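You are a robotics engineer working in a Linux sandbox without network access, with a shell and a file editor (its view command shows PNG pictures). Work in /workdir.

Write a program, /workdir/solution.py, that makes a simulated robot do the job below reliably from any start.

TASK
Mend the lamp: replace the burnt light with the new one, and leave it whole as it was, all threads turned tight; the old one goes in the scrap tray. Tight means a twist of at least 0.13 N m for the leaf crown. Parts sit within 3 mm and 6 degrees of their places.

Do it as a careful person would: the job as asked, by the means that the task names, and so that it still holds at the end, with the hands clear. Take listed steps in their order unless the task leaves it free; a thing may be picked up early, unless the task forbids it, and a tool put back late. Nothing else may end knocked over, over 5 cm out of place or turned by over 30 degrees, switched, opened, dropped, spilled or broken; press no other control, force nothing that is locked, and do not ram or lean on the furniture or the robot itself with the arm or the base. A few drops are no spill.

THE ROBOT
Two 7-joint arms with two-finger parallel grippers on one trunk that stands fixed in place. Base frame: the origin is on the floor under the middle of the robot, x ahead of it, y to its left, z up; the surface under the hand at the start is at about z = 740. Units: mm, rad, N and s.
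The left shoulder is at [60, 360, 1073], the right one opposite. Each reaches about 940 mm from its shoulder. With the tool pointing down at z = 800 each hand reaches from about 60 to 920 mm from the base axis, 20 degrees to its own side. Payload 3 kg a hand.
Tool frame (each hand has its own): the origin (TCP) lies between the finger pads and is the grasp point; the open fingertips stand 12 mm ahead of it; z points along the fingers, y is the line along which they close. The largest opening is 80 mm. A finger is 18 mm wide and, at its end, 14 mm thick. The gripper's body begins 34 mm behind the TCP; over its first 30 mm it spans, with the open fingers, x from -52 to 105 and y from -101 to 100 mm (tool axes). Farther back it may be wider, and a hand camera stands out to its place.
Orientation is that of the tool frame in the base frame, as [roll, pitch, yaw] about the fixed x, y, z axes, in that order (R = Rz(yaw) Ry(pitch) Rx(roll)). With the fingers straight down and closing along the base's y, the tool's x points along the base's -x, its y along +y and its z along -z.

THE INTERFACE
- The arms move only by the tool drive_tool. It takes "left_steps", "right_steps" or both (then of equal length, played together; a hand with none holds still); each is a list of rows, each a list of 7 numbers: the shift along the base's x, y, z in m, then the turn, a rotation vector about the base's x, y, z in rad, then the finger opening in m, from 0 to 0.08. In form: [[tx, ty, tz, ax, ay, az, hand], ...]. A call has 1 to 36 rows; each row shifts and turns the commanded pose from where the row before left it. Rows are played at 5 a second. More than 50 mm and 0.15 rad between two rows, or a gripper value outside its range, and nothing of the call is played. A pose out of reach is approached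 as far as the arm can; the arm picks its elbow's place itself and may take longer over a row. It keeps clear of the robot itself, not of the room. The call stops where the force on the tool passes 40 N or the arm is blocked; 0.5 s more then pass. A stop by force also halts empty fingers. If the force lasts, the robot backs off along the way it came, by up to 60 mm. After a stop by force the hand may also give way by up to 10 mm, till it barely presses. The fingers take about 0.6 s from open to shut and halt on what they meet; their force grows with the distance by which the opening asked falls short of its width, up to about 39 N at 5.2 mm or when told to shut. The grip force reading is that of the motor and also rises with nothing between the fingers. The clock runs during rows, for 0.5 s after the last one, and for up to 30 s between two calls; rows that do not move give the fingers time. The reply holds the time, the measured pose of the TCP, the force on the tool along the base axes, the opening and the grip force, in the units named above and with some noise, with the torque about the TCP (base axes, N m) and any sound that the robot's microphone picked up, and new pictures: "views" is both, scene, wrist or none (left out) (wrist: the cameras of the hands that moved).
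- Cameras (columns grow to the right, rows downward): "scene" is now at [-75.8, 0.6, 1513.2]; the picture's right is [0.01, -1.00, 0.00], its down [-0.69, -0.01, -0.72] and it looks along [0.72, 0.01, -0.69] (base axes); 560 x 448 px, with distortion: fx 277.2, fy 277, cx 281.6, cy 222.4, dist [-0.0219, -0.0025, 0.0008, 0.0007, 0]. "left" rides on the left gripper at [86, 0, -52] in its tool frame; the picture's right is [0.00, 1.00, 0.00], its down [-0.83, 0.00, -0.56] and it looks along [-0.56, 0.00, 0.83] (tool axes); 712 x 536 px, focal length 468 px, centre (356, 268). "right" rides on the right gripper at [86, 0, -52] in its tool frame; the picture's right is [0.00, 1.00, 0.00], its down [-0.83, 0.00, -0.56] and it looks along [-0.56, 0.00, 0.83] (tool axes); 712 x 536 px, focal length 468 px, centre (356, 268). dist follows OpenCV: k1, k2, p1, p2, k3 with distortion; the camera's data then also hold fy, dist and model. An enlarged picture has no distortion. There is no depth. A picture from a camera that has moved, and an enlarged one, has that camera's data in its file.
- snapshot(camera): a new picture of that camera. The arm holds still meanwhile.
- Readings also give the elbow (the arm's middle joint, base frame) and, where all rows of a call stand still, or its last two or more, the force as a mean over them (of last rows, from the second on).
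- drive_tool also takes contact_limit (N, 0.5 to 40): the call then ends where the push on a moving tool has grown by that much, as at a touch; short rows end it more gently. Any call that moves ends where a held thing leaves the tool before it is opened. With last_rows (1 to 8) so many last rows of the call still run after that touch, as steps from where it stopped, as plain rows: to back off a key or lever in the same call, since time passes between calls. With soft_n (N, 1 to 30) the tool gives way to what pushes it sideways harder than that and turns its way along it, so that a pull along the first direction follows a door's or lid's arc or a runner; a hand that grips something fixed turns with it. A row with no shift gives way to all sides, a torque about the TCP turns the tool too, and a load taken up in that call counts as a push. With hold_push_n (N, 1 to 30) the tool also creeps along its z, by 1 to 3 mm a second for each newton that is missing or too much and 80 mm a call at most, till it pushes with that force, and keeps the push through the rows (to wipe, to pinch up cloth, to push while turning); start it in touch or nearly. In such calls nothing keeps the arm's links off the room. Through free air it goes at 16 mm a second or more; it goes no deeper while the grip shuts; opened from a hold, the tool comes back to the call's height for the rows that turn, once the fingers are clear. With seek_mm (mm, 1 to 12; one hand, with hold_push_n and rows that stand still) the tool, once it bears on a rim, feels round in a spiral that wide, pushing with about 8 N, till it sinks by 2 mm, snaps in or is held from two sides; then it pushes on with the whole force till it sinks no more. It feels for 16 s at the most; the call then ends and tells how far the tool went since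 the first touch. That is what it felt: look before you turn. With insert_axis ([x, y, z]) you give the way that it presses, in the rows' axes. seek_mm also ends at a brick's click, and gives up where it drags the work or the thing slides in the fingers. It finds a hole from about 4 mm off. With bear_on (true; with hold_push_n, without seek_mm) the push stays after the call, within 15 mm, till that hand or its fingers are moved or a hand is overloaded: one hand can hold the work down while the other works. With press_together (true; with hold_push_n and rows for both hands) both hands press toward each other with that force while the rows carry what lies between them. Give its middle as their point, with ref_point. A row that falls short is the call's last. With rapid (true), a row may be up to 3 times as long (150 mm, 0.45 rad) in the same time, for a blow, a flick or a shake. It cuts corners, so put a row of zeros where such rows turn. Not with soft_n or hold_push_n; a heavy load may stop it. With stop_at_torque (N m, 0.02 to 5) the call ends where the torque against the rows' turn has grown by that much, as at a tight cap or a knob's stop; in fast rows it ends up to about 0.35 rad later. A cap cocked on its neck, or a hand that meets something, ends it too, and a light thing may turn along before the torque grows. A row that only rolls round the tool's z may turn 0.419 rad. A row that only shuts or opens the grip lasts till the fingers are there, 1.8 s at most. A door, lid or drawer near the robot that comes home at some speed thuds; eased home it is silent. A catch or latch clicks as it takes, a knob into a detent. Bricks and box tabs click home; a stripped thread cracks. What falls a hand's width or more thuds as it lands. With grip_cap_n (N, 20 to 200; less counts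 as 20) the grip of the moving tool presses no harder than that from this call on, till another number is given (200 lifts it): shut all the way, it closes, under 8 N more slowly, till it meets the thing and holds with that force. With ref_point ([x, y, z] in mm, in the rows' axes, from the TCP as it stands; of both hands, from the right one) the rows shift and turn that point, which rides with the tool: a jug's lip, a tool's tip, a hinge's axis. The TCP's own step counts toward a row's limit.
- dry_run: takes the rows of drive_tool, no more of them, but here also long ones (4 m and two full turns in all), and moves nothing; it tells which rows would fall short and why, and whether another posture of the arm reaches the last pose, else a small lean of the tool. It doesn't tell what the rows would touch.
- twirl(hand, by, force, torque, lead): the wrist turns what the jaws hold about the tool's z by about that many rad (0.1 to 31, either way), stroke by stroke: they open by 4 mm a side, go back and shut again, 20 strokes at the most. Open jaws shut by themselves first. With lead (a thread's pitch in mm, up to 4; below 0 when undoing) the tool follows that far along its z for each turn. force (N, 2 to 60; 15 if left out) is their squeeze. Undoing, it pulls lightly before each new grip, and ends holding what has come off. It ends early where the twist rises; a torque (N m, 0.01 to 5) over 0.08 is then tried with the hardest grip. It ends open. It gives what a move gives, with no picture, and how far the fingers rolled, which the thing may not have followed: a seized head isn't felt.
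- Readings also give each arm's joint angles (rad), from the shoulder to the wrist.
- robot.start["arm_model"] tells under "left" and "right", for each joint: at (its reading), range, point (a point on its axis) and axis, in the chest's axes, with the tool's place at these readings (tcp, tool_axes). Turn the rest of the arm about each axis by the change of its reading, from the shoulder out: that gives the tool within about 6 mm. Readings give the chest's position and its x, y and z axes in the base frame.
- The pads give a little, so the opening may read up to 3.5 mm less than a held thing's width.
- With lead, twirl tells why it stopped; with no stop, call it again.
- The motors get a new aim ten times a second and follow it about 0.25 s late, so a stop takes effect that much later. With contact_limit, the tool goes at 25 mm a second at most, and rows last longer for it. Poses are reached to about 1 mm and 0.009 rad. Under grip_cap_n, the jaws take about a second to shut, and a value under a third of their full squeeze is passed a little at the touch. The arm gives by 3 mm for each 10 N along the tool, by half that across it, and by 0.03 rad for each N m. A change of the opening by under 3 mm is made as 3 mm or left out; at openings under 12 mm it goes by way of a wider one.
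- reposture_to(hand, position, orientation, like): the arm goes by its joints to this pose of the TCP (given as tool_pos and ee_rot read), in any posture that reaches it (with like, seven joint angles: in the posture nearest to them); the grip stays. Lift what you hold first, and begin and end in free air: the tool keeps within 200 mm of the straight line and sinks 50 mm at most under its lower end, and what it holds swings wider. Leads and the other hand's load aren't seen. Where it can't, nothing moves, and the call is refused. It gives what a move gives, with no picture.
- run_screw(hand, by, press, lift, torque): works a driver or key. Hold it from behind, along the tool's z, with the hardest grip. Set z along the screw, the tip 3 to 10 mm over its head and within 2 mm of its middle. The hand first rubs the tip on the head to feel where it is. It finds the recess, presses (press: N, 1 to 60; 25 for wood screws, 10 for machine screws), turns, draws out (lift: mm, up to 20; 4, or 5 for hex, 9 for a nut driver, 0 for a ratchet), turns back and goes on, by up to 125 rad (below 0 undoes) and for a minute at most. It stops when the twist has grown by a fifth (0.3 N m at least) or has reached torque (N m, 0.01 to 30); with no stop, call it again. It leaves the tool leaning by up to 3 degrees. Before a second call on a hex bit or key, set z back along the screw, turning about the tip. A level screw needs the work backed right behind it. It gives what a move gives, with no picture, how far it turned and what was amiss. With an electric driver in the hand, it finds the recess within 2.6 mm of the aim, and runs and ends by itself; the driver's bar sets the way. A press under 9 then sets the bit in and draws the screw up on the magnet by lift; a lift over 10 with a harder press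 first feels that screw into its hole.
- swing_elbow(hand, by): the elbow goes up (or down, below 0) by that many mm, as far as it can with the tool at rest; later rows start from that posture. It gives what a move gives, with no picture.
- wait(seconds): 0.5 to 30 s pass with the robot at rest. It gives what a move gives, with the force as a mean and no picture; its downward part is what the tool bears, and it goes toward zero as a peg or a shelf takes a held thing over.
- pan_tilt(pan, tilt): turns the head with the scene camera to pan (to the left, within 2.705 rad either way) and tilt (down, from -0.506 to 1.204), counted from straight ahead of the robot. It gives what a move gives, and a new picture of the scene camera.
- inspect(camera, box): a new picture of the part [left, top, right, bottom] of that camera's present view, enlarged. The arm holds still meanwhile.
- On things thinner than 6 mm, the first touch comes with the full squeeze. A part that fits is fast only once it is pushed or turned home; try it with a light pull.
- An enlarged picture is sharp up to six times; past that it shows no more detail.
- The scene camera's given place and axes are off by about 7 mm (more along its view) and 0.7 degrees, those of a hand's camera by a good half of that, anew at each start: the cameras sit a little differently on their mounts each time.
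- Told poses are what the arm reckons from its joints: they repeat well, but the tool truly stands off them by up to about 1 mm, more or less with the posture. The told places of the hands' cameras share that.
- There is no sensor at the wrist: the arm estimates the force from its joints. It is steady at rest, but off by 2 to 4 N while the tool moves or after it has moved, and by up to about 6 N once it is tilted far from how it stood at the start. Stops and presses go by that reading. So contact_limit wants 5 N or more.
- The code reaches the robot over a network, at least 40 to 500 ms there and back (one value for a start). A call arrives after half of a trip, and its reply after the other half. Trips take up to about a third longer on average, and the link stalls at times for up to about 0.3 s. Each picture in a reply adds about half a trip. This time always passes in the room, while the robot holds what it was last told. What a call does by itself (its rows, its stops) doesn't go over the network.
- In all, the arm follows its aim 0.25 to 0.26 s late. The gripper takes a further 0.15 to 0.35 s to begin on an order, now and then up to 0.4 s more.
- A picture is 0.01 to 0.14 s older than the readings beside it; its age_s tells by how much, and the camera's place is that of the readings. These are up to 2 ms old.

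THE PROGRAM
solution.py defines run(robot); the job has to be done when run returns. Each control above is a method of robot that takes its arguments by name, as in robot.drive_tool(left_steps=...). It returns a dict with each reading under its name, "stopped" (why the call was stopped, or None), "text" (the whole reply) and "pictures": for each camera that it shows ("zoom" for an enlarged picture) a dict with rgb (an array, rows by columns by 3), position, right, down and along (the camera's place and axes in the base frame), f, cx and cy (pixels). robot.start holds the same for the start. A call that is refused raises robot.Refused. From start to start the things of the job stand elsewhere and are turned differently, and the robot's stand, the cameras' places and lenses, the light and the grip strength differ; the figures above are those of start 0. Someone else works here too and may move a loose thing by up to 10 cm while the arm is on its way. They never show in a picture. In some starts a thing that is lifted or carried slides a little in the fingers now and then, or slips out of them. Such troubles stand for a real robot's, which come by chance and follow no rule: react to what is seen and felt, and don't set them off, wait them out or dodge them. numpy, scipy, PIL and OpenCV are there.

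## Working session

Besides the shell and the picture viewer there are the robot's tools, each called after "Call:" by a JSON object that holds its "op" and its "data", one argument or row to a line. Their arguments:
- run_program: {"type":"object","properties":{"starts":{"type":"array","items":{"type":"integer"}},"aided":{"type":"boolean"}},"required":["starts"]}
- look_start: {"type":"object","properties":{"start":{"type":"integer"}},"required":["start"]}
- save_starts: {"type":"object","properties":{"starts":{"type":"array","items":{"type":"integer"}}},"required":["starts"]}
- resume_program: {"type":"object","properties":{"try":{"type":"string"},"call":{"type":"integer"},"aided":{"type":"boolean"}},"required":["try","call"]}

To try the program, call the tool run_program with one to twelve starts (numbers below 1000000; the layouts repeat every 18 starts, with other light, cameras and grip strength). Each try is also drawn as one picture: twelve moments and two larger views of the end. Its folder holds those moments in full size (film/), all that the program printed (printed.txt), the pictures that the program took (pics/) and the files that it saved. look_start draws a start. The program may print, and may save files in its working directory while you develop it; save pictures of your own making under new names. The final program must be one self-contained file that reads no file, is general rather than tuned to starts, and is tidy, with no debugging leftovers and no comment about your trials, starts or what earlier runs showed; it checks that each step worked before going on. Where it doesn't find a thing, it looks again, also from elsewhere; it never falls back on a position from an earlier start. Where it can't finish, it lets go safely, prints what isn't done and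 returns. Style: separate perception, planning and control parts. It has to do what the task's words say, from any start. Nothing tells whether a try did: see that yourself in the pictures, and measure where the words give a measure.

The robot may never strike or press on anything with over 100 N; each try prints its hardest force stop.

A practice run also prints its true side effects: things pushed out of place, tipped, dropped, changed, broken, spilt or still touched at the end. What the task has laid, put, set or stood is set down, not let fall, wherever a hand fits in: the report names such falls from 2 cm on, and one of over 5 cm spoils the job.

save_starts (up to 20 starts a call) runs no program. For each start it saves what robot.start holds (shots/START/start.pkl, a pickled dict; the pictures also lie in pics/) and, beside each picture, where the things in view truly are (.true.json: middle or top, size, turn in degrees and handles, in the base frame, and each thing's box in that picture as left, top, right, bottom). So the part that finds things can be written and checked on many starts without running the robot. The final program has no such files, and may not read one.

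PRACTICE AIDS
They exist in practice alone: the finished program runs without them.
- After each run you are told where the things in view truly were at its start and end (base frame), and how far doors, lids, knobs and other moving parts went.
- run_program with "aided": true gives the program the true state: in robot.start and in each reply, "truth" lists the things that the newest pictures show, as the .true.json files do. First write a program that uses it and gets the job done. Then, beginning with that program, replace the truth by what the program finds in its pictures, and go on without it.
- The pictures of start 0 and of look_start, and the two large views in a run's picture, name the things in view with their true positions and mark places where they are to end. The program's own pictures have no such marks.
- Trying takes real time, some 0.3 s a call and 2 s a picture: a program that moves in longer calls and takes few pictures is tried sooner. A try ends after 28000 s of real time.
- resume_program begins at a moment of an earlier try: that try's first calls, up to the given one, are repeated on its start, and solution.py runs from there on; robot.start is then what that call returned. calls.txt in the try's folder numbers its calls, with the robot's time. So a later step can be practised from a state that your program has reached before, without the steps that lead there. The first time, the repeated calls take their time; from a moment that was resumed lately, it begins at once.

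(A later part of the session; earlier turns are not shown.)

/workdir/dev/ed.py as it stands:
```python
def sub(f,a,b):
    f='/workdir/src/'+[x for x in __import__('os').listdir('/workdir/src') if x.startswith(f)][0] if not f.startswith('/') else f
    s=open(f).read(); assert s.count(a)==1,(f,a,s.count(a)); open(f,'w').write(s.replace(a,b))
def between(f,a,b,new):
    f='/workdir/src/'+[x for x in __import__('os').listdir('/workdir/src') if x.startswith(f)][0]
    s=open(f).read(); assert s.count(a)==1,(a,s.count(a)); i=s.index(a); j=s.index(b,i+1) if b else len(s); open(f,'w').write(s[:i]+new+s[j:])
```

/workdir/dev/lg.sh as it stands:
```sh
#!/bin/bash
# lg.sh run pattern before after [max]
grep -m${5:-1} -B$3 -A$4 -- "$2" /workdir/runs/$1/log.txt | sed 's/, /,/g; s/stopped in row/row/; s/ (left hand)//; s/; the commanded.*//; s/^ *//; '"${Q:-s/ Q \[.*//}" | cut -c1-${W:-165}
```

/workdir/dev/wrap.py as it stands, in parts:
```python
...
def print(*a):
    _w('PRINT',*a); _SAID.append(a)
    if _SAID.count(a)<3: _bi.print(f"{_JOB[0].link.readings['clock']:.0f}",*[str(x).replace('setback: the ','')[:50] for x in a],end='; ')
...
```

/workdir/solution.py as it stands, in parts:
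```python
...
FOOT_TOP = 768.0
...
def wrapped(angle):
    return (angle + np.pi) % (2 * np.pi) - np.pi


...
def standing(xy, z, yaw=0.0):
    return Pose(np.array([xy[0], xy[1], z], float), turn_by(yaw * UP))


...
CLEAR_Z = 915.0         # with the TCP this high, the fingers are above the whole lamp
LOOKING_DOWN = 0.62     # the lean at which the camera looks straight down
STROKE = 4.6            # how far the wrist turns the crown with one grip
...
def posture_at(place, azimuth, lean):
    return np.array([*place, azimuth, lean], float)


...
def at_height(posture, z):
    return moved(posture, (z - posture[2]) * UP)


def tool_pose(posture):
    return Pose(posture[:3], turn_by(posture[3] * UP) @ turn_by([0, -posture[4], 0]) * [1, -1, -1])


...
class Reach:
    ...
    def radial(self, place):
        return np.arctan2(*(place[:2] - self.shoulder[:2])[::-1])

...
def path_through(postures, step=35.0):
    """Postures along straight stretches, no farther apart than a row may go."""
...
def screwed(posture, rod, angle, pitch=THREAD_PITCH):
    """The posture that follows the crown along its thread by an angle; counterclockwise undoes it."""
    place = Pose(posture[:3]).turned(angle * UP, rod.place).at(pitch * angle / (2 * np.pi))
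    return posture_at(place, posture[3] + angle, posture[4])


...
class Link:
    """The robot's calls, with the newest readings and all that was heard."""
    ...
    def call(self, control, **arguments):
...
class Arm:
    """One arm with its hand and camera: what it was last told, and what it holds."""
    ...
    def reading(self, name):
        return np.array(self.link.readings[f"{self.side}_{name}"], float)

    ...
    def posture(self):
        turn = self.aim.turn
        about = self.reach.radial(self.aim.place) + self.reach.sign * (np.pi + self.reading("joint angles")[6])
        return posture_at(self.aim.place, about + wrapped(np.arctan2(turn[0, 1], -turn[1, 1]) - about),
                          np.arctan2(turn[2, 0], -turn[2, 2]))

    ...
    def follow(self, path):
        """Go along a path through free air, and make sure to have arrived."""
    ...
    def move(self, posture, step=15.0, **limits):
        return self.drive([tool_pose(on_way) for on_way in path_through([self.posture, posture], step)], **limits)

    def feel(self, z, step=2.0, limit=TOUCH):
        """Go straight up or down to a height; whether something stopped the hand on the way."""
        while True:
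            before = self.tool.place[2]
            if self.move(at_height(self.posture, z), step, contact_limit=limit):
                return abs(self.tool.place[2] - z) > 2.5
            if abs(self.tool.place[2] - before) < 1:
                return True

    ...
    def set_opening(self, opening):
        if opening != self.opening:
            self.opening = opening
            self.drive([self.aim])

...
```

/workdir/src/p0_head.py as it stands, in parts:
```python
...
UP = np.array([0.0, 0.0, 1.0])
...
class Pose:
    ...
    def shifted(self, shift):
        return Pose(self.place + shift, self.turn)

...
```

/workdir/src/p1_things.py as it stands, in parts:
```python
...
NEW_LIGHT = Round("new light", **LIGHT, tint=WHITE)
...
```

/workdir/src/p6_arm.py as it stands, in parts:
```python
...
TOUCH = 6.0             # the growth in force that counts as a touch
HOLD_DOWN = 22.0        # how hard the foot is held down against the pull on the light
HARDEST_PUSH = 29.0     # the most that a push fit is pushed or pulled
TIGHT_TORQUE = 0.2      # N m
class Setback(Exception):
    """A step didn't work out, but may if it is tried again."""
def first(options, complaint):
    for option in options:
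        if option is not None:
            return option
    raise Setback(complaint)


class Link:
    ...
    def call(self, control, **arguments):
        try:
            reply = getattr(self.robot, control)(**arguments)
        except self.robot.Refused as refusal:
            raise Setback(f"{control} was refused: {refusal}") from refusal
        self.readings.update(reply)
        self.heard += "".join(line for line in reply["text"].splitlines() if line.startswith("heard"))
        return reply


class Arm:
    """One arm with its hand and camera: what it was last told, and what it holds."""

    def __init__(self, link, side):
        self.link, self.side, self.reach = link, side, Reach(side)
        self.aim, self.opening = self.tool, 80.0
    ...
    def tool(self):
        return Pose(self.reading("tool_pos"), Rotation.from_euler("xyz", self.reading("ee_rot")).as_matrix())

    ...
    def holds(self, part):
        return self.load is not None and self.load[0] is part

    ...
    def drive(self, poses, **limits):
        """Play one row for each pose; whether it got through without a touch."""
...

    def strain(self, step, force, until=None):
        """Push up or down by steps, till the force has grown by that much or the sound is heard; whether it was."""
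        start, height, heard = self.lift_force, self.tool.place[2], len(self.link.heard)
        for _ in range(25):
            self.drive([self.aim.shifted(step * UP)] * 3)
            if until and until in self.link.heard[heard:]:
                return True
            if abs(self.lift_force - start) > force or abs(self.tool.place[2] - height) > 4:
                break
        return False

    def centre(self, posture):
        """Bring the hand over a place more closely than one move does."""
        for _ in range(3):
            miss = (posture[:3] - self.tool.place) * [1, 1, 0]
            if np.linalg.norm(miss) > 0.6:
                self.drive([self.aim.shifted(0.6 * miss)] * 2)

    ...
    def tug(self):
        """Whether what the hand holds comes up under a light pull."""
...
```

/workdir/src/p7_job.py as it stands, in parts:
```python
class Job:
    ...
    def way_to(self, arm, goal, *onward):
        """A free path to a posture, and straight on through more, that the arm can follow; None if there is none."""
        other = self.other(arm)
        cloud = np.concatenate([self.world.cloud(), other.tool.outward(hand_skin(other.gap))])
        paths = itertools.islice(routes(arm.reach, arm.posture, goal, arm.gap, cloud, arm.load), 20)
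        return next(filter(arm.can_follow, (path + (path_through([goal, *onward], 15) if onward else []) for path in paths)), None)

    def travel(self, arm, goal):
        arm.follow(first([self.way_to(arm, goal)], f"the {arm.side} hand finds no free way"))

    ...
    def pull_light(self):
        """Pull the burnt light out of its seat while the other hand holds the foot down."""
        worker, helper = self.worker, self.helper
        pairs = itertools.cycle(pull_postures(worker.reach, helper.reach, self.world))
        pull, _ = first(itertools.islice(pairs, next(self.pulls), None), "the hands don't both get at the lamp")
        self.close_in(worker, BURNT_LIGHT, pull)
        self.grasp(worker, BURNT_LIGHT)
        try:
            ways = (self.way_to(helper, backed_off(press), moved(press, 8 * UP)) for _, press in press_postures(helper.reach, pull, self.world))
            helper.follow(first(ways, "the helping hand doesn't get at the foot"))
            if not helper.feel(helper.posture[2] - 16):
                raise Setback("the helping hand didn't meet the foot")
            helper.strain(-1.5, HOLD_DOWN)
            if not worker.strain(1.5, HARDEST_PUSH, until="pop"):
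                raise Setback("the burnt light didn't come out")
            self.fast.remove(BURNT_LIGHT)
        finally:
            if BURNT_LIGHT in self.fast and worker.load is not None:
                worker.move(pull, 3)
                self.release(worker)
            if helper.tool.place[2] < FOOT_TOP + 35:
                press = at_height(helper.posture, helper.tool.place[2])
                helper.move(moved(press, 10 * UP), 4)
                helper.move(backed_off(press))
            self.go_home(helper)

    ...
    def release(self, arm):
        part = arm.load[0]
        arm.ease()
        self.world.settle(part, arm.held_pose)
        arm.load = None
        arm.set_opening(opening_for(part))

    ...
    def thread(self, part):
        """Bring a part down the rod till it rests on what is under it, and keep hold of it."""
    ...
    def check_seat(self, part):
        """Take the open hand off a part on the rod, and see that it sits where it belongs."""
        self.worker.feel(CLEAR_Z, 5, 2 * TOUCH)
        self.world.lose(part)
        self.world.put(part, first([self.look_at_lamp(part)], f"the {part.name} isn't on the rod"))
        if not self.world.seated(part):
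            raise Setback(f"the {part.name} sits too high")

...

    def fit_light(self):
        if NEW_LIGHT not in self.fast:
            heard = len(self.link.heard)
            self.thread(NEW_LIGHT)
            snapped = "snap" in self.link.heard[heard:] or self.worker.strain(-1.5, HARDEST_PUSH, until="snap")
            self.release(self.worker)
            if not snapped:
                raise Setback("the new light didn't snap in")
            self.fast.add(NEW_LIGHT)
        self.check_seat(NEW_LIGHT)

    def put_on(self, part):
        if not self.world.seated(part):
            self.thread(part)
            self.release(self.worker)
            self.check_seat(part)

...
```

```bash
cd /workdir && W=190 dev/lg.sh 014_start19 "pull_light>feel" 8 28 1; echo; W=190 dev/lg.sh 014_start25 "pull_light>feel" 6 18 1
```

```text
#158 265 l close_in>travel [635.6,13.6,884.3] -1.64 0.719 e [0.2,0.3,0.3] F [0.2,-3.0,1.8] Mz -0.1 g 45.7 
#159 PIC 28 scrap>pick>pull_light>close_in>look
SEE find_again burnt light [635.5,11.1,767.9] tilt 0.0  ERR [-0.5,0.1] z 768.0 tilt 0 ag [0.58] 0.1s
#160 266 l pull_light>close_in [635.5,13.5,884.2] -1.64 0.719 e [0.1,0.2,0.2] F [0.2,-3.0,1.8] Mz -0.1 g 45.7 
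#161 271 l close_in>feel [635.7,13.9,784.8] -1.64 0.719 e [0.3,0.6,-0.4] F [0.8,-3.1,3.6] Mz -0.09 g 45.7 
#162 272 l close_in>centre [635.5,13.6,785.0] -1.64 0.719 e [0.2,0.7,-0.2] F [0.8,-3.0,3.6] Mz -0.09 g 45.7 
#163 274 l grasp>set_opening [635.5,13.6,785.0] -1.64 0.719 e [0.2,0.7,-0.2] F [1.2,-3.2,3.1] Mz -0.09 g 26.6 
#165 283 r pick>pull_light [583.0,-14.2,790.4] 1.4 0.801 e [-0.4,0.2,-0.4] F [0.5,0.3,0.4] Mz 0.07 g 80.0 
#166 285 r pull_light>feel [583.3,-13.5,783.0] 1.4 0.805 e [-0.1,0.9,8.2] F [2.4,2.2,0.8] Mz 0.12 g 80.0 row 7 (right hand): TOUCH
#167 287 r pull_light>feel [583.6,-14.4,783.0] 1.4 0.806 e [0.2,0.0,8.2] F [1.5,2.3,1.5] Mz 0.04 g 80.0 row 4 (right hand): TOUCH
#168 288 r pull_light>strain [583.7,-14.0,782.9] 1.4 0.808 e [0.3,0.4,1.4] F [1.6,1.8,4.4] Mz 0.04 g 80.0 
#169 290 r pull_light>strain [584.4,-14.1,782.8] 1.4 0.808 e [1.0,0.3,2.8] F [1.0,1.3,5.0] Mz 0.02 g 80.0 
#170 291 r pull_light>strain [584.5,-14.0,782.7] 1.4 0.808 e [1.1,0.4,4.2] F [0.5,1.6,7.6] Mz -0.02 g 80.0 
#171 292 r pull_light>strain [584.4,-14.5,782.4] 1.4 0.809 e [1.0,-0.1,5.4] F [1.3,1.8,12.1] Mz 0.03 g 80.0 
#172 294 r pull_light>strain [585.2,-14.0,782.3] 1.4 0.812 e [1.8,0.4,6.8] F [0.7,1.6,13.2] Mz -0.02 g 80.0 
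#173 295 r pull_light>strain [585.4,-13.5,782.2] 1.4 0.812 e [2.0,0.9,8.2] F [-0.2,1.2,15.7] Mz -0.08 g 80.0 
#174 297 r pull_light>strain [585.5,-13.9,781.9] 1.4 0.813 e [2.1,0.5,9.4] F [-1.1,2.0,19.7] Mz -0.14 g 80.0 
#175 298 r pull_light>strain [586.0,-14.0,781.6] 1.4 0.816 e [2.6,0.4,10.6] F [-0.8,1.7,22.9] Mz -0.13 g 80.0 heard: pop
#176 299 r pull_light>strain [586.3,-13.0,781.4] 1.4 0.816 e [2.9,1.4,11.9] F [0.4,1.2,25.5] Mz -0.04 g 80.0 
#177 301 l pull_light>strain [634.8,13.9,786.2] -1.64 0.719 e [-0.5,1.0,-0.5] F [0.1,-2.3,1.1] Mz -0.06 g 26.6 
#178 302 l pull_light>strain [634.7,13.3,787.9] -1.64 0.719 e [-0.6,0.4,-0.3] F [0.0,-3.1,0.6] Mz -0.1 g 26.6 
#179 304 l pull_light>strain [634.7,13.4,789.7] -1.64 0.719 e [-0.6,0.5,0.0] F [-0.3,-1.7,0.9] Mz -0.06 g 26.6 
#180 305 l pull_light>strain [635.1,13.8,791.3] -1.64 0.719 e [-0.2,0.9,0.1] F [1.1,-3.1,1.6] Mz -0.13 g 26.6 
#181 306 l pick>pull_light [635.5,13.6,786.2] -1.64 0.719 e [0.1,0.3,1.0] F [0.9,-2.4,3.1] Mz 0.02 g 26.6 
#182 307 l release>ease [634.9,13.8,786.0] -1.64 0.719 e [-0.5,0.5,-0.2] F [0.6,-1.8,1.1] Mz 0.0 g 26.6 
#183 309 l release>set_opening [635.8,13.8,786.4] -1.64 0.719 e [0.4,0.5,0.2] F [1.1,-2.2,1.0] Mz -0.05 g 45.6 
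#184 311 r pick>pull_light [583.4,-14.1,791.5] 1.4 0.806 e [0.0,0.3,0.1] F [1.7,2.4,-2.3] Mz 0.06 g 80.0 
#185 313 r pick>pull_light [570.7,-83.6,840.9] 1.4 0.806 e [-1.0,-0.1,-0.5] F [0.2,2.1,0.4] Mz -0.12 g 80.0 
#187 320 r go_home>travel [399.4,-499.9,1090.1] -1.2 0.008 e [-0.6,0.1,0.1] F [-0.5,0.9,0.1] Mz -0.04 g 80.0 
PRINT setback: the burnt light didn't come out
#188 322 l recover>set_opening [636.1,13.7,786.1] -1.64 0.719 e [0.7,0.4,-0.1] F [0.2,-1.8,1.7] Mz -0.08 g 75.6 
#189 328 l recover>feel [635.3,13.5,914.5] -1.64 0.719 e [-0.1,0.2,-0.5] F [0.2,-1.0,1.6] Mz -0.08 g 75.6 
#190 329 l close_in>set_opening [635.4,13.8,914.5] -1.64 0.719 e [-0.0,0.5,-0.5] F [0.2,-0.9,1.8] Mz -0.08 g 45.6 
#192 331 l close_in>travel [635.0,14.6,883.7] -1.54 0.796 e [-0.1,1.3,-0.3] F [-0.4,-1.4,1.8] Mz 0.01 g 45.6 
#193 PIC 29 scrap>pick>pull_light>close_in>look
SEE find_again burnt light [635.0,11.2,768.8] tilt 0.0  ERR [0.0,0.2] z 769.0 tilt 0 ag [0.66] 0.1s
#194 332 l pull_light>close_in [635.0,14.4,883.9] -1.55 0.796 e [-0.1,1.1,-0.1] F [-0.4,-1.4,1.8] Mz 0.01 g 45.6 

SEE find_again burnt light [685.8,10.0,767.9] tilt 0.0  ERR [0.8,-0.0] z 768.0 tilt 0 ag [0.7] 0.1s
#166 290 l pull_light>close_in [684.8,12.7,883.8] -1.51 0.803 e [-0.3,0.3,-0.2] F [-1.1,1.0,-1.7] Mz 0.09 g 45.6 
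#167 294 l close_in>feel [685.0,12.5,784.7] -1.51 0.803 e [-0.1,0.1,-0.3] F [0.9,1.4,0.4] Mz 0.09 g 45.6 
#168 297 l grasp>set_opening [685.0,12.3,785.0] -1.51 0.803 e [-0.1,-0.1,-0.0] F [1.5,1.4,0.5] Mz 0.13 g 26.7 
#170 305 r pick>pull_light [633.4,-15.0,790.8] 1.39 0.799 e [0.3,-0.5,-0.0] F [-0.6,-1.1,0.8] Mz 0.07 g 80.1 
#171 306 r pick>pull_light [633.2,-14.2,790.9] 1.39 0.799 e [0.1,0.3,0.1] F [-0.7,-1.2,0.7] Mz 0.01 g 80.1 
#172 309 r pull_light>feel [634.1,-13.9,782.8] 1.39 0.799 e [1.0,0.6,8.0] F [-0.9,-1.1,2.5] Mz 0.03 g 80.1 row 7 (right hand): TOUCH
#173 310 r pull_light>feel [633.1,-14.6,782.8] 1.39 0.801 e [-0.0,-0.1,8.0] F [-0.2,-1.1,2.5] Mz 0.08 g 80.1 row 3 (right hand): TOUCH
#174 312 r pull_light>strain [633.7,-14.6,782.6] 1.39 0.801 e [0.6,-0.1,1.3] F [0.1,-1.5,5.8] Mz 0.07 g 80.1 
#175 313 r pull_light>strain [634.1,-14.0,782.6] 1.39 0.803 e [1.0,0.5,2.8] F [-0.1,-1.3,7.1] Mz 0.11 g 80.1 
#176 315 r pull_light>strain [634.2,-13.8,782.5] 1.39 0.803 e [1.1,0.7,4.2] F [-0.3,-1.5,8.7] Mz 0.09 g 80.1 
#177 316 r pull_light>strain [635.0,-14.4,781.9] 1.39 0.805 e [1.9,0.1,5.1] F [-0.6,-1.9,11.2] Mz 0.04 g 80.1 
#178 318 r pull_light>strain [635.0,-13.4,781.7] 1.39 0.806 e [1.9,1.1,6.4] F [-0.8,-2.2,13.1] Mz 0.0 g 80.1 
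#179 319 r pull_light>strain [635.3,-13.6,781.6] 1.39 0.806 e [2.2,0.9,7.8] F [-0.6,-1.9,14.9] Mz -0.01 g 80.1 
#180 321 r pull_light>strain [635.6,-13.3,781.6] 1.39 0.809 e [2.5,1.2,9.3] F [-0.6,-1.7,17.3] Mz -0.07 g 80.1 
#181 322 r pull_light>strain [635.9,-13.5,781.5] 1.39 0.809 e [2.8,1.0,10.7] F [-0.9,-1.6,19.4] Mz -0.1 g 80.1 
#182 324 r pull_light>strain [636.7,-13.6,781.2] 1.39 0.809 e [3.6,0.9,11.9] F [-0.6,-2.3,21.6] Mz -0.12 g 80.1 
#183 325 r pull_light>strain [636.6,-13.8,781.1] 1.39 0.809 e [3.5,0.7,13.3] F [-0.5,-2.1,23.4] Mz -0.12 g 80.1 
#184 327 r pull_light>strain [637.0,-14.1,780.5] 1.39 0.811 e [3.9,0.4,14.2] F [-1.6,-2.0,27.2] Mz -0.19 g 80.1 
#185 328 l pull_light>strain [684.9,12.5,785.0] -1.51 0.803 e [-0.2,0.1,-1.5] F [4.4,1.4,-2.0] Mz 0.1 g 26.7 
#186 330 l pull_light>strain [684.9,12.6,785.0] -1.51 0.802 e [-0.2,0.2,-3.0] F [5.8,0.9,-5.9] Mz 0.12 g 26.7 
#187 331 l pull_light>strain [684.7,13.3,784.9] -1.51 0.8 e [-0.4,0.9,-4.6] F [5.8,1.2,-7.9] Mz 0.12 g 26.7 
#188 333 l pull_light>strain [684.5,12.3,790.6] -1.51 0.803 e [-0.6,-0.1,-0.4] F [-0.5,2.6,-1.3] Mz -0.11 g 26.7 heard: pop
#189 336 r pick>pull_light [633.1,-14.9,790.2] 1.39 0.799 e [-0.0,-0.4,-0.3] F [0.6,-0.7,-0.6] Mz 0.09 g 80.1 
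#190 338 r pick>pull_light [620.6,-83.7,840.4] 1.39 0.801 e [0.1,-0.3,-0.1] F [-1.0,-0.7,-0.8] Mz -0.1 g 80.1 
```

```bash
cd /workdir && grep -ho "[a-z_>]* \[.*heard: [^Q|]*" runs/01[234]*/log.txt | sed 's/ \[.*heard:/ :/' | sort | uniq -c; grep -n "DRY" runs/014_start16/log.txt | cut -c1-170 | head -10; grep -n "DRY" runs/014_start52/log.txt | cut -c1-200
```

```text
     15 fit_light>strain : snap
     12 fit_light>strain : snap 
     17 pull_light>strain : pop
     12 pull_light>strain : pop 
196:   DRY left left hand would fall short: row 15 (row 15: the arm is stretched; short by 5.0 mm and 0.07 rad; another posture of the arm reaches the last pose)
197:   DRY left left hand would fall short: row 15 (row 15: the arm is stretched; short by 10.0 mm and 0.122 rad; another posture of the arm reaches the last pose)
198:   DRY left left hand would fall short: row 15, 16 (row 15: the arm is stretched; short by 18.0 mm and 0.244 rad; another posture of the arm reaches the last pose)
199:   DRY left left hand would fall short: row 16, 17 (row 16: the arm is stretched; short by 9.0 mm and 0.122 rad; another posture of the arm reaches the last pose)
200:   DRY left left hand would fall short: row 16 (row 16: the arm is stretched; short by 10.0 mm and 0.122 rad; another posture of the arm reaches the last pose)
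201:   DRY left left hand would fall short: row 16, 17 (row 16: the arm is stretched; short by 10.0 mm and 0.122 rad; another posture of the arm reaches the last pose)
202:   DRY left left hand would fall short: row 16, 17 (row 16: the arm is stretched; short by 14.0 mm and 0.192 rad; another posture of the arm reaches the last pose)
203:   DRY left left hand would fall short: row 15, 16 (row 15: the arm is stretched; short by 5.0 mm and 0.07 rad; another posture of the arm reaches the last pose)
204:   DRY left left hand would fall short: row 15, 16 (row 15: the arm is stretched; short by 5.0 mm and 0.07 rad; another posture of the arm reaches the last pose)
205:   DRY left left hand would fall short: row 17, 18 (row 17: the arm is stretched; short by 14.0 mm and 0.192 rad; another posture of the arm reaches the last pose)
200:   DRY left left hand would fall short: row 15 (row 15: the arm is stretched; short by 6.0 mm and 0.07 rad; another posture of the arm reaches the last pose)
```

```bash
cd /workdir && cat > dev/joints.py <<'E'
import re,sys,numpy as np
import matplotlib
E
python -c "import matplotlib" 2>&1; grep -n " l .*travel" runs/014_start16/log.txt | sed -E 's/^([0-9]+):(#[0-9]+) [0-9]+ l ([a-z_>]+) (\[[^]]*\]) ([-0-9.]+) ([-0-9.]+) .* Q (.*)/\1 \3 \4 \5 \6 \7/; s/, /,/g; s/>travel//' | cut -c1-150
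```

```text
Traceback (most recent call last):
  File "<string>", line 1, in <module>
    import matplotlib
ModuleNotFoundError: No module named 'matplotlib'
2 go_home [399.2,499.9,1089.7] 1.2 -0.002 [0.04,-0.628,-0.386,2.576,-0.239,1.168,-2.124] [-63.1,396.1,1374.1]
4 calibrate [695.3,188.2,999.7] 2.88 -0.002 [0.269,0.394,-0.003,1.716,-0.003,1.028,0.005] [250.8,308.1,1333.1]
6 calibrate [696.0,188.8,999.9] 1.31 -0.002 [0.07,0.407,0.22,1.709,-0.099,1.038,-1.51] [257.0,328.0,1331.0]
8 calibrate [695.5,189.0,999.7] -0.26 -0.004 [-0.127,0.436,0.452,1.703,-0.215,1.054,-3.007] [264.0,350.0,1328.1]
10 calibrate [724.3,294.9,979.7] -0.16 0.625 [-0.26,0.33,0.325,2.161,-0.318,0.049,-2.979] [236.9,380.0,1346.9]
12 calibrate [666.7,82.1,980.2] -0.16 0.623 [0.529,0.309,-0.154,2.115,-0.674,0.143,-2.267] [217.0,283.0,1348.9]
16 views_of [684.9,135.3,967.1] -0.34 0.621 [0.096,0.339,0.195,2.164,-0.456,0.028,-2.772] [239.0,326.9,1344.0]
19 views_of [556.7,-3.8,837.3] -0.63 0.619 [0.813,0.571,-0.286,2.271,-0.497,-0.347,-2.625] [240.0,203.8,1296.0]
21 views_of [633.9,137.4,837.5] -0.37 0.618 [0.562,0.574,-0.305,2.264,-0.539,-0.349,-2.585] [274.0,254.2,1295.9]
25 close_in [784.8,159.5,915.3] -0.27 0.002 [0.021,0.848,0.368,1.243,-0.305,1.103,-2.997] [346.9,323.8,1223.9]
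73 carry [706.3,304.0,797.5] 0.06 0.002 [-0.182,0.719,0.283,1.803,-0.3,0.66,-2.813] [328.2,385.9,1258.9]
74 carry [706.5,307.9,794.1] -0.07 0.003 [-0.209,0.73,0.305,1.801,-0.33,0.658,-2.927] [329.1,391.8,1256.2]
77 set_down [706.1,308.0,769.2] -0.08 0.012 [-0.199,0.78,0.29,1.791,-0.354,0.611,-2.92] [338.1,391.9,1242.0]
86 close_in [783.6,159.3,903.6] -0.27 0.199 [-0.056,0.761,0.408,1.501,-0.398,0.756,-2.918] [334.0,341.9,1250.0]
99 carry [609.7,163.9,799.4] -0.34 0.196 [-0.026,0.559,0.309,2.183,-0.552,0.262,-2.733] [295.1,340.9,1299.1]
102 set_down [609.8,163.9,773.0] -0.34 0.196 [0.014,0.621,0.258,2.157,-0.593,0.22,-2.697] [308.9,335.0,1283.0]
111 close_in [783.3,160.3,883.7] -0.27 0.298 [-0.075,0.763,0.401,1.593,-0.468,0.569,-2.866] [334.9,348.0,1248.9]
124 carry [584.9,284.9,839.6] -0.14 0.311 [-0.175,0.347,0.218,2.447,-0.59,0.058,-2.681] [243.1,374.1,1343.0]
127 set_down [584.6,285.2,814.1] -0.14 0.311 [-0.075,0.415,0.103,2.421,-0.658,-0.002,-2.615] [262.9,367.1,1329.1]
136 close_in [782.3,160.7,883.8] -0.27 0.6 [0.044,0.71,0.183,1.772,-0.63,0.086,-2.651] [327.1,333.1,1258.8]
149 carry [774.9,403.5,838.7] 0.07 0.606 [-0.147,0.728,0.0,1.878,-0.63,-0.084,-2.578] [329.1,399.9,1254.0]
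152 set_down [775.4,403.4,812.5] 0.07 0.599 [-0.12,0.789,-0.033,1.845,-0.632,-0.112,-2.56] [340.0,396.1,1236.9]
161 close_in [713.6,251.9,881.1] -1.66 0.047 [0.803,0.74,-0.759,1.728,0.674,0.946,1.237] [280.1,214.1,1266.0]
162 close_in [784.1,163.0,883.5] -1.36 0.719 [0.487,0.831,-0.447,1.478,1.279,1.026,1.189] [327.1,258.8,1231.1]
206 carry [646.4,78.0,899.6] 1.13 0.005 [0.586,0.517,-0.15,1.808,0.094,0.829,-1.621] [256.0,244.8,1308.0]
207 carry [772.9,-87.6,800.5] -0.55 0.719 [0.529,1.143,0.016,1.264,-0.213,0.014,-2.946] [336.9,196.9,1129.0]
210 set_down [772.9,-88.0,774.0] -0.54 0.72 [0.531,1.213,0.012,1.208,-0.22,0.002,-2.936] [340.0,194.9,1106.2]
218 views_of [694.0,-38.4,927.8] -0.55 0.621 [0.478,0.606,0.065,1.836,-0.23,0.084,-2.946] [277.1,241.0,1286.0]
222 close_in [661.2,31.5,808.4] -0.49 0.6 [0.522,0.735,-0.073,2.007,-0.281,-0.209,-2.855] [300.0,229.3,1252.0]
232 thread [782.3,160.7,891.0] -0.26 0.602 [0.19,0.677,0.056,1.81,-0.262,0.054,-2.918] [317.0,306.0,1267.1]
250 views_of [725.3,229.5,905.5] -0.18 0.62 [0.162,0.492,-0.021,2.11,-0.34,-0.084,-2.824] [279.0,326.0,1313.1]
255 close_in [775.8,404.9,849.0] 0.07 0.6 [-0.11,0.698,-0.005,1.911,-0.37,-0.072,-2.803] [325.1,390.0,1262.0]
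264 thread [783.0,160.5,932.2] -0.26 0.599 [0.136,0.602,0.117,1.815,-0.319,0.136,-2.883] [302.9,317.2,1287.1]
274 views_of [726.0,228.9,905.8] -0.18 0.623 [0.136,0.496,-0.009,2.098,-0.454,-0.082,-2.73] [281.0,331.1,1312.0]
279 close_in [585.3,284.7,849.9] -0.13 0.303 [-0.068,0.305,0.15,2.468,-0.365,0.073,-2.847] [232.9,360.2,1350.3]
285 go_home [399.8,499.7,1089.4] 1.21 0.002 [-0.471,-0.578,0.075,2.58,0.038,1.143,-2.351] [-30.1,307.0,1383.0]
300 views_of [554.0,234.3,877.3] -0.24 0.622 [-0.681,0.356,0.773,2.353,-2.286,0.129,-1.136] [225.0,419.2,1349.0]
302 views_of [565.3,426.8,877.4] 0.14 0.623 [-0.923,0.325,0.646,2.328,-2.374,0.089,-1.007] [198.0,460.0,1352.1]
306 close_in [643.5,325.1,849.9] -0.05 0.3 [-0.663,0.524,0.641,2.217,-0.956,0.312,-2.431] [260.1,453.9,1314.1]
315 thread [784.6,159.4,933.4] -0.26 0.305 [-0.342,0.812,0.77,1.56,-0.787,0.75,-2.695] [334.2,397.0,1247.0]
325 views_of [726.0,228.9,905.5] -0.18 0.619 [-0.302,0.562,0.403,1.972,-1.271,0.094,-2.105] [292.0,398.0,1299.9]
330 close_in [609.6,164.4,809.0] -0.33 0.201 [-0.37,0.644,0.644,2.143,-0.958,0.414,-2.456] [303.9,401.9,1285.9]
340 thread [785.0,160.3,891.8] -0.26 0.196 [-0.267,0.89,0.705,1.466,-0.721,0.84,-2.758] [348.9,383.8,1223.1]
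350 views_of [725.8,229.8,905.6] -0.18 0.619 [-0.257,0.55,0.349,1.981,-1.225,0.068,-2.133] [291.0,391.1,1302.2]
355 close_in [705.7,308.0,807.1] -0.07 -0.002 [-0.497,0.81,0.634,1.78,-0.663,0.778,-2.731] [325.0,448.0,1243.1]
364 thread [785.3,159.7,890.7] -1.95 0.001 [0.332,0.841,-0.089,1.271,0.079,1.021,1.426] [337.0,273.0,1222.2]
365 thread [785.2,159.6,890.0] -1.95 0.0 [0.332,0.841,-0.089,1.271,0.079,1.021,1.424] [337.0,273.0,1222.2]
404 views_of [725.9,230.1,905.5] -0.19 0.623 [-0.154,0.532,0.236,2.0,-1.105,0.014,-2.222] [289.8,375.9,1304.9]
408 views_of [694.2,-39.0,927.6] -0.56 0.623 [0.052,0.7,0.506,1.749,-1.012,0.232,-2.417] [316.0,307.1,1268.1]
413 go_home [399.6,500.3,1089.7] 1.2 -0.002 [-0.489,-0.579,0.087,2.581,0.054,1.14,-2.382] [-29.0,304.8,1381.9]
```

```bash
cd /workdir && cat > dev/joints.py <<'E'
import re,sys,glob,numpy as np
for f in sorted(glob.glob(f'/workdir/runs/{sys.argv[1]}/log.txt')):
    best={}
    for l in open(f):
        m=re.match(r'#(\d+) \d+ ([lr]) (\S*) (\[.*?\]) (\S+) (\S+) .* Q (\[.*?\]) (\[.*?\])',l)
        if m:
            q=eval(m[7])
            if abs(q[4])>best.get(m[2],(0,))[0]: best[m[2]]=(abs(q[4]),m[1],m[3],q[4:])
    print(f.split('/')[-2],*[(k,*v[1:]) for k,v in best.items()])
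E
python dev/joints.py '014*'; grep -m3 -h " r .*\(calibrate\|pick>pull\)" runs/014_start29/log.txt | sed -E 's/^(#[0-9]+) [0-9]+ r ([a-z_>]+) (\[[^]]*\]) ([-0-9.]+) ([-0-9.]+) .* Q (.*)/\1 \2 \3 \4 \5 \6/; s/, /,/g';  grep -h " r .*travel" runs/014_start29/log.txt | sed -E 's/^(#[0-9]+) [0-9]+ r ([a-z_>]+) (\[[^]]*\]) ([-0-9.]+) ([-0-9.]+) .* Q (.*)/\1 \2 \3 \4 \5 \6/; s/, /,/g'; sed -n 300,302p runs/014_start16/log.txt | cut -c1-60
```

```text
014_start16 ('r', '185', 'pick>pull_light', [0.939, 0.937, 1.286]) ('l', '298', 'views_of>travel', [-2.374, 0.089, -1.007])
014_start19 ('r', '176', 'pull_light>strain', [1.686, 0.515, 0.642]) ('l', '195', 'close_in>feel', [1.88, 1.22, 0.899])
014_start20 ('r', '193', 'pick>pull_light', [-2.541, 0.105, -1.012]) ('l', '238', 'views_of>travel', [-1.731, -0.129, -1.553])
014_start21 ('r', '236', 'set_down>feel', [-2.492, -0.079, -0.737]) ('l', '162', 'close_in>feel', [1.475, 1.208, 1.216])
014_start22 ('r', '296', 'calibrate>travel', [-1.04, 0.122, -1.92]) ('l', '219', 'views_of>travel', [-2.522, 0.019, -0.794])
014_start23 ('r', '177', 'pull_light>strain', [1.145, 0.578, 1.103]) ('l', '162', 'close_in>feel', [1.33, 0.745, 0.986])
014_start24 ('r', '42', 'views_of>travel', [-0.944, -0.527, -2.032]) ('l', '364', 'views_of>travel', [-2.271, -0.065, -1.047])
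014_start25 ('r', '184', 'pull_light>strain', [1.515, 0.471, 0.759]) ('l', '167', 'close_in>feel', [1.599, 0.956, 0.941])
014_start29 ('r', '227', 'grasp>set_opening', [-2.272, 0.253, -0.237]) ('l', '163', 'close_in>feel', [1.351, 1.159, 1.232])
014_start34 ('r', '185', 'pick>pull_light', [0.915, 0.929, 1.299]) ('l', '177', 'pull_light>strain', [1.464, 1.026, 1.08])
014_start39 ('r', '232', 'set_down>feel', [-2.51, -0.058, -0.717]) ('l', '161', 'close_in>feel', [1.367, 1.164, 1.225])
014_start52 ('r', '189', 'pick>pull_light', [0.799, 0.881, 1.325]) ('l', '164', 'close_in>feel', [1.429, 1.007, 1.075])
#167 pick>pull_light [735.4,-14.4,790.9] 1.4 0.799 [0.265,0.953,0.171,1.464,1.124,0.607,1.162] [350.1,-266.1,1190.1]
#185 pick>pull_light [735.3,-15.0,790.4] 1.4 0.801 [0.26,0.953,0.178,1.468,1.124,0.602,1.155] [351.1,-266.9,1190.1]
#186 pick>pull_light [723.6,-83.7,840.3] 1.4 0.801 [0.161,0.757,0.164,1.672,1.129,0.672,1.1] [331.0,-302.0,1247.1]
#2 go_home>travel [399.4,-500.1,1089.9] -1.2 -0.002 [0.126,-0.648,-0.459,2.573,-0.291,1.182,-2.073] [-66.0,-412.9,1369.9]
#188 go_home>travel [400.0,-500.4,1089.3] -1.2 -0.005 [0.086,-0.634,-0.426,2.571,-0.264,1.175,-2.098] [-63.0,-405.0,1372.1]
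#207 calibrate>travel [567.9,-101.5,999.2] -2.68 -0.009 [0.288,0.141,0.188,2.089,-0.031,0.904,0.028] [175.0,-309.8,1374.1]
#210 calibrate>travel [568.1,-101.3,999.4] -1.11 -0.003 [0.183,0.148,0.295,2.08,-0.051,0.916,-1.531] [179.1,-313.9,1374.1]
#213 calibrate>travel [567.8,-101.1,999.5] 0.46 -0.002 [0.073,0.157,0.408,2.079,-0.075,0.922,-3.079] [181.1,-318.0,1373.1]
#216 calibrate>travel [618.1,-200.2,979.6] 0.36 0.614 [-0.141,0.113,0.457,2.468,0.26,-0.044,-3.468] [173.0,-339.0,1379.0]
#219 calibrate>travel [518.0,-3.3,979.4] 0.36 0.613 [1.011,0.11,-0.435,2.379,-0.929,0.103,-2.011] [148.1,-286.0,1378.9]
#223 close_in>travel [559.2,-147.4,807.0] -0.13 0.696 [0.874,0.511,-0.485,2.204,-2.145,0.188,-0.391] [230.1,-217.2,1313.2]
#231 carry>travel [806.6,-127.6,800.6] -0.01 0.693 [0.188,0.967,0.065,1.445,-1.332,0.19,-1.667] [360.1,-297.1,1185.2]
#234 set_down>travel [806.7,-127.9,774.3] -0.01 0.692 [0.208,1.026,0.035,1.398,-1.361,0.173,-1.621] [365.9,-293.1,1165.8]
#242 go_home>travel [399.7,-499.9,1090.0] -1.21 -0.004 [-0.354,-0.579,-0.033,2.581,-0.016,1.14,-2.311] [-39.0,-326.0,1383.0]
#295 418 l views_of>travel [554.0, 234.3, 877.3] -0.24 0.622
#296 PIC 48 locate>seek>views_of>look
#298 420 l views_of>travel [565.3, 426.8, 877.4] 0.14 0.623 
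```

```bash
cd /workdir/dev && python - <<'E'
from ed import *
sub('p6','''        turn = self.aim.turn
        about = self.reach.radial(self.aim.place) + self.reach.sign * (np.pi + self.reading("joint angles")[6])
''','''        turn, (forearm_roll, bend, hand_roll) = self.aim.turn, self.reading("joint angles")[4:]
        about = self.reach.radial(self.aim.place) + self.reach.sign * (np.pi + hand_roll + forearm_roll * np.cos(bend))
''')
sub('p6','''    def feel(self, z, step=2.0''','''    def untwist(self):
        """Rise into free air, and bring the arm into its plainest posture for that pose."""
        self.move(at_height(self.posture, max(self.posture[2], FREE_Z)), 30)
        like = self.reading("joint angles")
        like[[0, 2, 4, 6]] = like[0] + like[2], 0, 0, self.reach.sign * (self.posture[3] - self.reach.radial(self.aim.place)) - np.pi
        self.link.call("reposture_to", hand=self.side, position=self.reading("tool_pos").tolist(),
                       orientation=self.reading("ee_rot").tolist(), like=like.tolist())
        self.aim = self.tool

    def feel(self, z, step=2.0''')
sub('p5','''LOOKING_DOWN = 0.62 ''','''FREE_Z = 1020.0         # with the TCP this high, the hand may stray from its path
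LOOKING_DOWN = 0.62 ''')
E
cat > /workdir/dev/x1.py <<'E'


def run(robot):
    link=Link(robot); link.readings['pictures']={'left':None,'right':None}
    a=Arm(link,'left')
    def st(t): print(t,a.posture.round(2).tolist(),a.reading('joint angles').tolist(),round(link.readings['clock'],1))
    st('start')
    a.untwist(); st('untwisted'); print(link.readings['text'][-300:])
    a.follow(path_through([a.posture,posture_at((565,426,877),0.14,0.62)])); st('down')
E
cd /workdir; cat src/p*.py dev/x1.py > solution.py; grep -n "^298\|^ *298" runs/014_start16/calls.txt | cut -c1-200; sed -n 296,300p runs/014_start16/calls.txt | cut -c1-120
```

```text
298:298 419.9 s drive_tool
296 417.9 s snapshot
297 418.0 s dry_run
298 419.9 s drive_tool
299 420.0 s snapshot
300 426.5 s drive_tool
```

Call:
{"op": "resume_program", "data": {
  "try": "014_start16",
  "call": 298
}}

```text
start 16: the program ran to its end; ended at 425 s after 3 calls; force stops 0; side effects: none; picture: runs/015_start16/film.png
truly, at the start (base frame, mm): citrine shade middle [785.0, 160.0, 804.0], turned -90.0 degrees; brass collar middle [785.0, 160.0, 842.0], turned -90.0 degrees; new light middle [664.0, 30.0, 748.0], turned -27.0 degrees; leaf crown middle [785.0, 160.0, 871.0], turned -90.0 degrees; scrap tray top [775.0, -90.0, 744.0], turned -90.0 degrees; marble lamp foot middle [785.0, 160.0, 800.0], turned -90.0 degrees
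truly, at the end (base frame, mm): frosted diffuser middle [786.0, 160.0, 798.0], turned -91.0 degrees; citrine shade middle [645.0, 325.0, 776.0], turned -86.0 degrees; brass collar middle [611.0, 164.0, 747.0], turned -95.0 degrees; new light middle [785.0, 160.0, 776.0], turned -14.0 degrees; leaf crown middle [706.0, 308.0, 762.0], turned 160.0 degrees; burnt light middle [775.0, -90.0, 752.0], turned -44.0 degrees; scrap tray top [776.0, -91.0, 744.0], turned -90.0 degrees; marble lamp foot middle [785.0, 160.0, 800.0], turned -91.0 degrees
start [565.2, 426.9, 877.5, 0.14, 0.62] [-0.923, 0.325, 0.646, 2.328, -2.374, 0.089, -1.007] 419.9
untwisted [564.7, 425.6, 1019.2, 0.14, 0.62] [-0.108, -0.18, -0.042, 2.691, -0.124, 0.01, -3.033] 423.3
5, -0.04]
right_finger_gap: 80.1
right_grip_force: 0.0
right_joint angles: [0.225, -0.686, -0.543, 2.573, -0.358, 1.197, -2.023]
right_elbow: [-72.1, -433.9, 1362.1]
chest position: [0.0, 0.1, 1073.0]
chest axes: [[1.0, 0.0, 0.0], [0.0, 1.0, -0.0001], [0.0, 0.0001, 1.0]]
head pan, tilt: [0.0, 0.799]
down [565.0, 426.0, 877.0, 0.14, 0.62] [-0.337, 0.279, 0.258, 2.676, 0.213, -0.435, -3.337] 425.3
```

```bash
cd /workdir/dev && python - <<'E'
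from ed import *
sub('p6','''        return reply


class Arm''','''        return reply

    def last_heard(self, sound):
        """Whether, of the pop and the snap of a light in its seat, this one was heard last."""
        return self.heard.rfind(sound) == max(self.heard.rfind("pop"), self.heard.rfind("snap"), 0)


class Arm''')
between('p6','    def strain(self','    def centre','''    def strain(self, step, force, until):
        """Push up or down by steps, till the force has grown by that much or the sound is heard; whether it was."""
        start, height = self.lift_force, self.tool.place[2]
        for _ in range(25):
            if self.link.last_heard(until) or abs(self.lift_force - start) > force or abs(self.tool.place[2] - height) > 4:
                break
            self.drive([self.aim.shifted(step * UP)] * 3)
        return self.link.last_heard(until)

''')
sub('p7','''            helper.strain(-1.5, HOLD_DOWN)
            if not worker.strain(1.5, HARDEST_PUSH, until="pop"):''','''            helper.strain(-1.5, HOLD_DOWN, until="pop")
            if not (worker.strain(1.5, HARDEST_PUSH, until="pop") or worker.tug()):''')
between('p7','    def fit_light(self','    def put_on','''    def fit_light(self):
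        if not self.link.last_heard("snap"):
            self.thread(NEW_LIGHT)
            self.worker.strain(-1.5, HARDEST_PUSH, until="snap")
        if self.worker.holds(NEW_LIGHT):
            self.release(self.worker)
        self.check_seat(NEW_LIGHT)
        if not self.link.last_heard("snap"):
            raise Setback("the new light didn't snap in")

''')
sub('p7','''        arm.follow(first([self.way_to(arm, goal)], f"the {arm.side} hand finds no free way"))''','''        path = self.way_to(arm, goal)
        if path is None:
            arm.untwist()
        arm.follow(first([path or self.way_to(arm, goal)], f"the {arm.side} hand finds no free way"))''')
E
cd /workdir; cat > dev/forces.py <<'E'
import re,sys,glob
for key in ('pull_light>strain','fit_light>strain'):
    out=[]
    for f in sorted(glob.glob(f'/workdir/runs/{sys.argv[1]}/log.txt')):
        prev=None;base=None;last=None
        for l in open(f):
            m=re.match(r'#(\d+) \d+ l (\S*) .* e (\[.*?\]) F (\[.*?\])',l)
            if not m: continue
            if m[2]==key:
                if base is None: base=prev
                if 'heard' in l: break
                last=(eval(m[4])[2]-base,eval(m[3])[2])
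            prev=eval(m[4])[2]
        out.append(last and round(last[0]))
    print(key,out)
E
python dev/forces.py '01[1-4]*'
```

```text
pull_light>strain [-7, None, -13, -7, -6, -13, None, None, None, None, None, -8, -8, -6, -5, -16, -15, -16, -14, -5, -11, -12, -7, -11, -16, -7, -16, -12, 0, -18, -12, -16, -6, -7, -8, -8, -18, -8, -11]
fit_light>strain [16, None, 12, 18, 16, 12, None, None, None, 18, None, None, 17, 13, 11, 15, 10, 17, 11, 11, 15, 16, 14, 17, 10, 12, 11, 16, None, 13, 9, 14, 18, 13, 17, 22, 11, 14, 10]
```

```bash
cd /workdir; W=150 dev/lg.sh 014_start20 "heard: pop" 12 2; W=150 dev/lg.sh 014_start29 "heard: snap" 12 2
```

```text
#179 269 r pull_light>strain [630.0,120.5,782.1] 0.77 0.801 e [0.7,0.1,5.2] F [0.1,1.0,12.0] Mz -0.35 g 79.9 
#180 271 r pull_light>strain [630.5,120.6,782.0] 0.77 0.803 e [1.2,0.2,6.6] F [-0.2,1.5,13.8] Mz -0.43 g 79.9 
#181 272 r pull_light>strain [630.4,120.6,781.9] 0.77 0.804 e [1.1,0.2,8.0] F [0.0,1.8,15.8] Mz -0.47 g 79.9 
#182 273 r pull_light>strain [630.7,121.1,781.4] 0.77 0.806 e [1.4,0.7,9.0] F [0.0,2.0,18.6] Mz -0.49 g 79.9 
#183 274 r pull_light>strain [631.1,121.4,781.3] 0.77 0.808 e [1.8,1.0,10.4] F [-0.4,1.4,21.3] Mz -0.43 g 79.9 
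#184 276 r pull_light>strain [631.6,121.3,781.1] 0.77 0.811 e [2.3,0.9,11.7] F [-0.4,0.3,24.5] Mz -0.39 g 79.9 
#185 277 l pull_light>strain [686.6,112.5,784.9] -1.99 0.722 e [-0.3,0.2,-1.8] F [3.7,1.8,0.4] Mz -0.28 g 26.5 
#186 278 l pull_light>strain [686.6,112.5,784.9] -1.99 0.722 e [-0.3,0.2,-3.3] F [5.6,1.3,-4.2] Mz -0.29 g 26.5 
#187 279 l pull_light>strain [686.6,112.5,784.9] -1.99 0.722 e [-0.3,0.2,-4.8] F [6.7,1.0,-6.6] Mz -0.31 g 26.5 
#188 281 l pull_light>strain [686.4,112.7,784.9] -1.98 0.722 e [-0.5,0.4,-6.3] F [6.7,0.9,-10.2] Mz -0.2 g 26.5 
#189 282 l pull_light>strain [686.2,112.7,785.0] -1.98 0.722 e [-0.7,0.4,-7.7] F [7.1,2.0,-12.2] Mz -0.13 g 26.5 
#190 283 l pull_light>strain [685.7,112.8,785.2] -1.98 0.723 e [-1.2,0.5,-9.0] F [5.5,0.6,-15.2] Mz -0.07 g 26.5 
#191 284 l pull_light>strain [686.4,111.9,795.8] -1.99 0.722 e [-0.5,-0.4,0.1] F [0.0,1.1,1.6] Mz -0.13 g 26.5 heard: pop
#192 286 r pick>pull_light [628.9,121.1,790.8] 0.77 0.796 e [-0.4,0.7,-0.4] F [0.1,1.0,1.1] Mz -0.5 g 79.9 
#193 288 r pick>pull_light [578.6,71.9,840.8] 0.77 0.796 e [-0.4,0.2,-0.4] F [-0.7,0.9,0.7] Mz -0.57 g 79.9 
#279 434 l thread>feel [784.1,11.4,789.4] -0.44 0.576 e [-0.1,0.9,7.7] F [0.6,-2.0,-1.2] Mz -0.01 g 26.0 row 33: TOUCH
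#280 435 l thread>feel [784.1,11.1,789.3] -0.44 0.581 e [-0.1,0.6,7.6] F [-1.1,-1.4,-0.3] Mz -0.04 g 26.0 row 3: TOUCH
#281 437 l fit_light>strain [784.2,11.0,789.2] -0.44 0.585 e [-0.0,0.5,1.4] F [-1.5,-1.3,2.4] Mz -0.02 g 26.0 
#282 438 l fit_light>strain [784.2,10.9,789.1] -0.44 0.585 e [-0.0,0.4,2.8] F [-2.4,-0.7,3.9] Mz -0.02 g 26.0 
#283 439 l fit_light>strain [784.1,10.6,789.3] -0.44 0.586 e [-0.1,0.1,4.5] F [-3.9,0.3,7.1] Mz -0.03 g 26.0 
#284 440 l fit_light>strain [784.2,10.6,789.2] -0.44 0.588 e [-0.0,0.1,5.9] F [-4.4,0.5,8.5] Mz -0.02 g 26.0 
#285 442 l fit_light>strain [784.2,10.6,789.2] -0.44 0.588 e [-0.0,0.1,7.4] F [-5.1,1.0,10.0] Mz -0.03 g 26.0 
#286 443 l fit_light>strain [784.2,10.6,789.2] -0.44 0.59 e [-0.0,0.1,8.9] F [-6.4,1.5,13.1] Mz -0.03 g 26.0 
#287 444 l fit_light>strain [784.3,10.6,789.1] -0.44 0.585 e [0.1,0.1,10.3] F [-7.2,0.8,16.5] Mz -0.09 g 26.0 
#288 446 l fit_light>strain [784.3,10.6,789.1] -0.44 0.586 e [0.1,0.1,11.8] F [-5.7,2.4,17.8] Mz -0.1 g 26.0 
#289 447 l fit_light>strain [784.3,10.6,789.0] -0.44 0.586 e [0.1,0.1,13.2] F [-5.5,0.9,19.1] Mz -0.09 g 26.0 
#290 448 l fit_light>strain [784.3,10.6,789.0] -0.44 0.588 e [0.1,0.1,14.7] F [-7.5,3.3,22.2] Mz -0.09 g 26.0 
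#291 449 l fit_light>strain [783.7,11.1,787.9] -0.44 0.59 e [-0.5,0.6,15.1] F [-10.5,6.7,24.8] Mz -0.16 g 26.0 heard: snap
#292 451 l release>ease [783.8,11.1,787.9] -0.44 0.58 e [-0.4,0.6,0.0] F [-0.1,1.2,0.8] Mz -0.13 g 26.0 
#293 453 l release>set_opening [784.0,11.2,787.9] -0.44 0.57 e [-0.2,0.7,0.0] F [0.7,1.1,-0.6] Mz -0.25 g 46.0 
```

```bash
cd /workdir/dev && python - <<'E'
from ed import *
sub('p6','HOLD_DOWN = 22.0 ','HOLD_DOWN = 27.0 ')
sub('p6','HARDEST_PUSH = 29.0','HARDEST_PUSH = 31.0')
E
cd /workdir; W=330 dev/lg.sh 014_start29 "rose to the torque" 4 1;  W=330 dev/lg.sh 014_start24 "rose to the torque" 0 0; W=150 dev/lg.sh 014_start29 "unscrew>screw" 1 2
```

```text
#444 750 l screw_on>tighten [785.6,8.6,869.6] 0.55 0.005 e [-0.7,-1.5,0.7] F [1.0,-1.9,0.1] Mz -0.08 g 41.6 fingers rolled: 3.194 | strokes: 2
#445 751 l screw_on>tighten [786.4,9.4,868.9] 0.55 -0.007 e [0.1,-0.7,-0.7] F [0.7,0.5,0.3] Mz -0.01 g 41.6 
#446 752 l screw_on [786.5,9.6,869.0] 0.55 -0.007 e [0.2,-0.5,0.1] F [1.0,0.6,0.4] Mz -0.03 g 41.6 
#447 755 l screw_on>screw [786.8,9.7,869.4] -2.52 -0.005 e [0.5,-0.4,0.5] F [-0.7,-0.9,0.1] Mz -0.04 g 41.6 
#448 771 l screw_on>tighten [785.3,10.4,866.7] -3.06 -0.006 e [-1.0,0.3,-2.2] F [1.1,-0.7,-0.8] Mz -0.15 g 41.8 fingers rolled: 1.536 | strokes: 3 | stopped: the twist at the wrist rose to the torque asked for
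#449 772 l screw_on>tighten [785.7,10.2,867.3] -3.06 0.003 e [-0.6,0.1,0.6] F [0.0,-0.5,0.8] Mz -0.15 g 41.8 
#357 636 l screw_on>tighten [636.5,159.7,866.8] -3.06 0.005 e [0.5,0.7,-1.4] F [-0.1,-0.1,0.7] Mz -0.07 g 41.8 fingers rolled: 1.518 | strokes: 3 | stopped: the twist at the wrist rose to the torque asked for
#38 54 l grasp>set_opening [787.2,8.9,866.3] -0.44 0.002 e [-0.4,-0.5,0.3] F [-0.7,-3.1,1.5] Mz -0.14 g 26.4 
#39 57 l unscrew>screw [786.7,8.6,867.3] -2.13 -0.005 e [-0.5,-1.0,0.6] F [-5.4,-1.3,1.5] Mz -0.02 g 26.4 
#40 58 l unscrew>tug [786.8,9.5,867.5] -2.14 -0.002 e [-0.4,-0.1,-3.8] F [-1.0,-0.5,-9.2] Mz 0.06 g 26.4 
#41 59 l unscrew>tug [786.7,9.2,867.4] -2.14 -0.005 e [-0.5,-0.4,0.1] F [-3.2,-0.3,-4.6] Mz 0.05 g 26.4 
```

```bash
cat > /workdir/dev/x2.py <<'E'


def run(robot):
    link=Link(robot); link.readings['pictures']={'left':None,'right':None}
    a=Arm(link,'left'); a.opening=a.gap
    rod=standing(a.tool.place,FOOT_TOP)
    a.set_opening(0); a.drive([a.aim]*3)
    y0=np.arctan2(a.tool.turn[0,1],-a.tool.turn[1,1]); out=[]
    for k in range(14):
        out.append((round(float(wrapped(np.arctan2(a.tool.turn[0,1],-a.tool.turn[1,1])-y0)),3),float(a.reading('moment')[2])))
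        p=screwed(a.posture,rod,-0.012); a.drive([tool_pose(p)]*3)
    print('cw',out); out=[]
    for k in range(30):
        p=screwed(a.posture,rod,0.012 if k<20 else 0.08); a.drive([tool_pose(p)]*3)
        out.append((round(float(wrapped(np.arctan2(a.tool.turn[0,1],-a.tool.turn[1,1])-y0)),3),float(a.reading('moment')[2])))
    print('ccw',out,link.heard)
E
cd /workdir; cat src/p*.py dev/x2.py > solution.py
```

```text
(no output)
```

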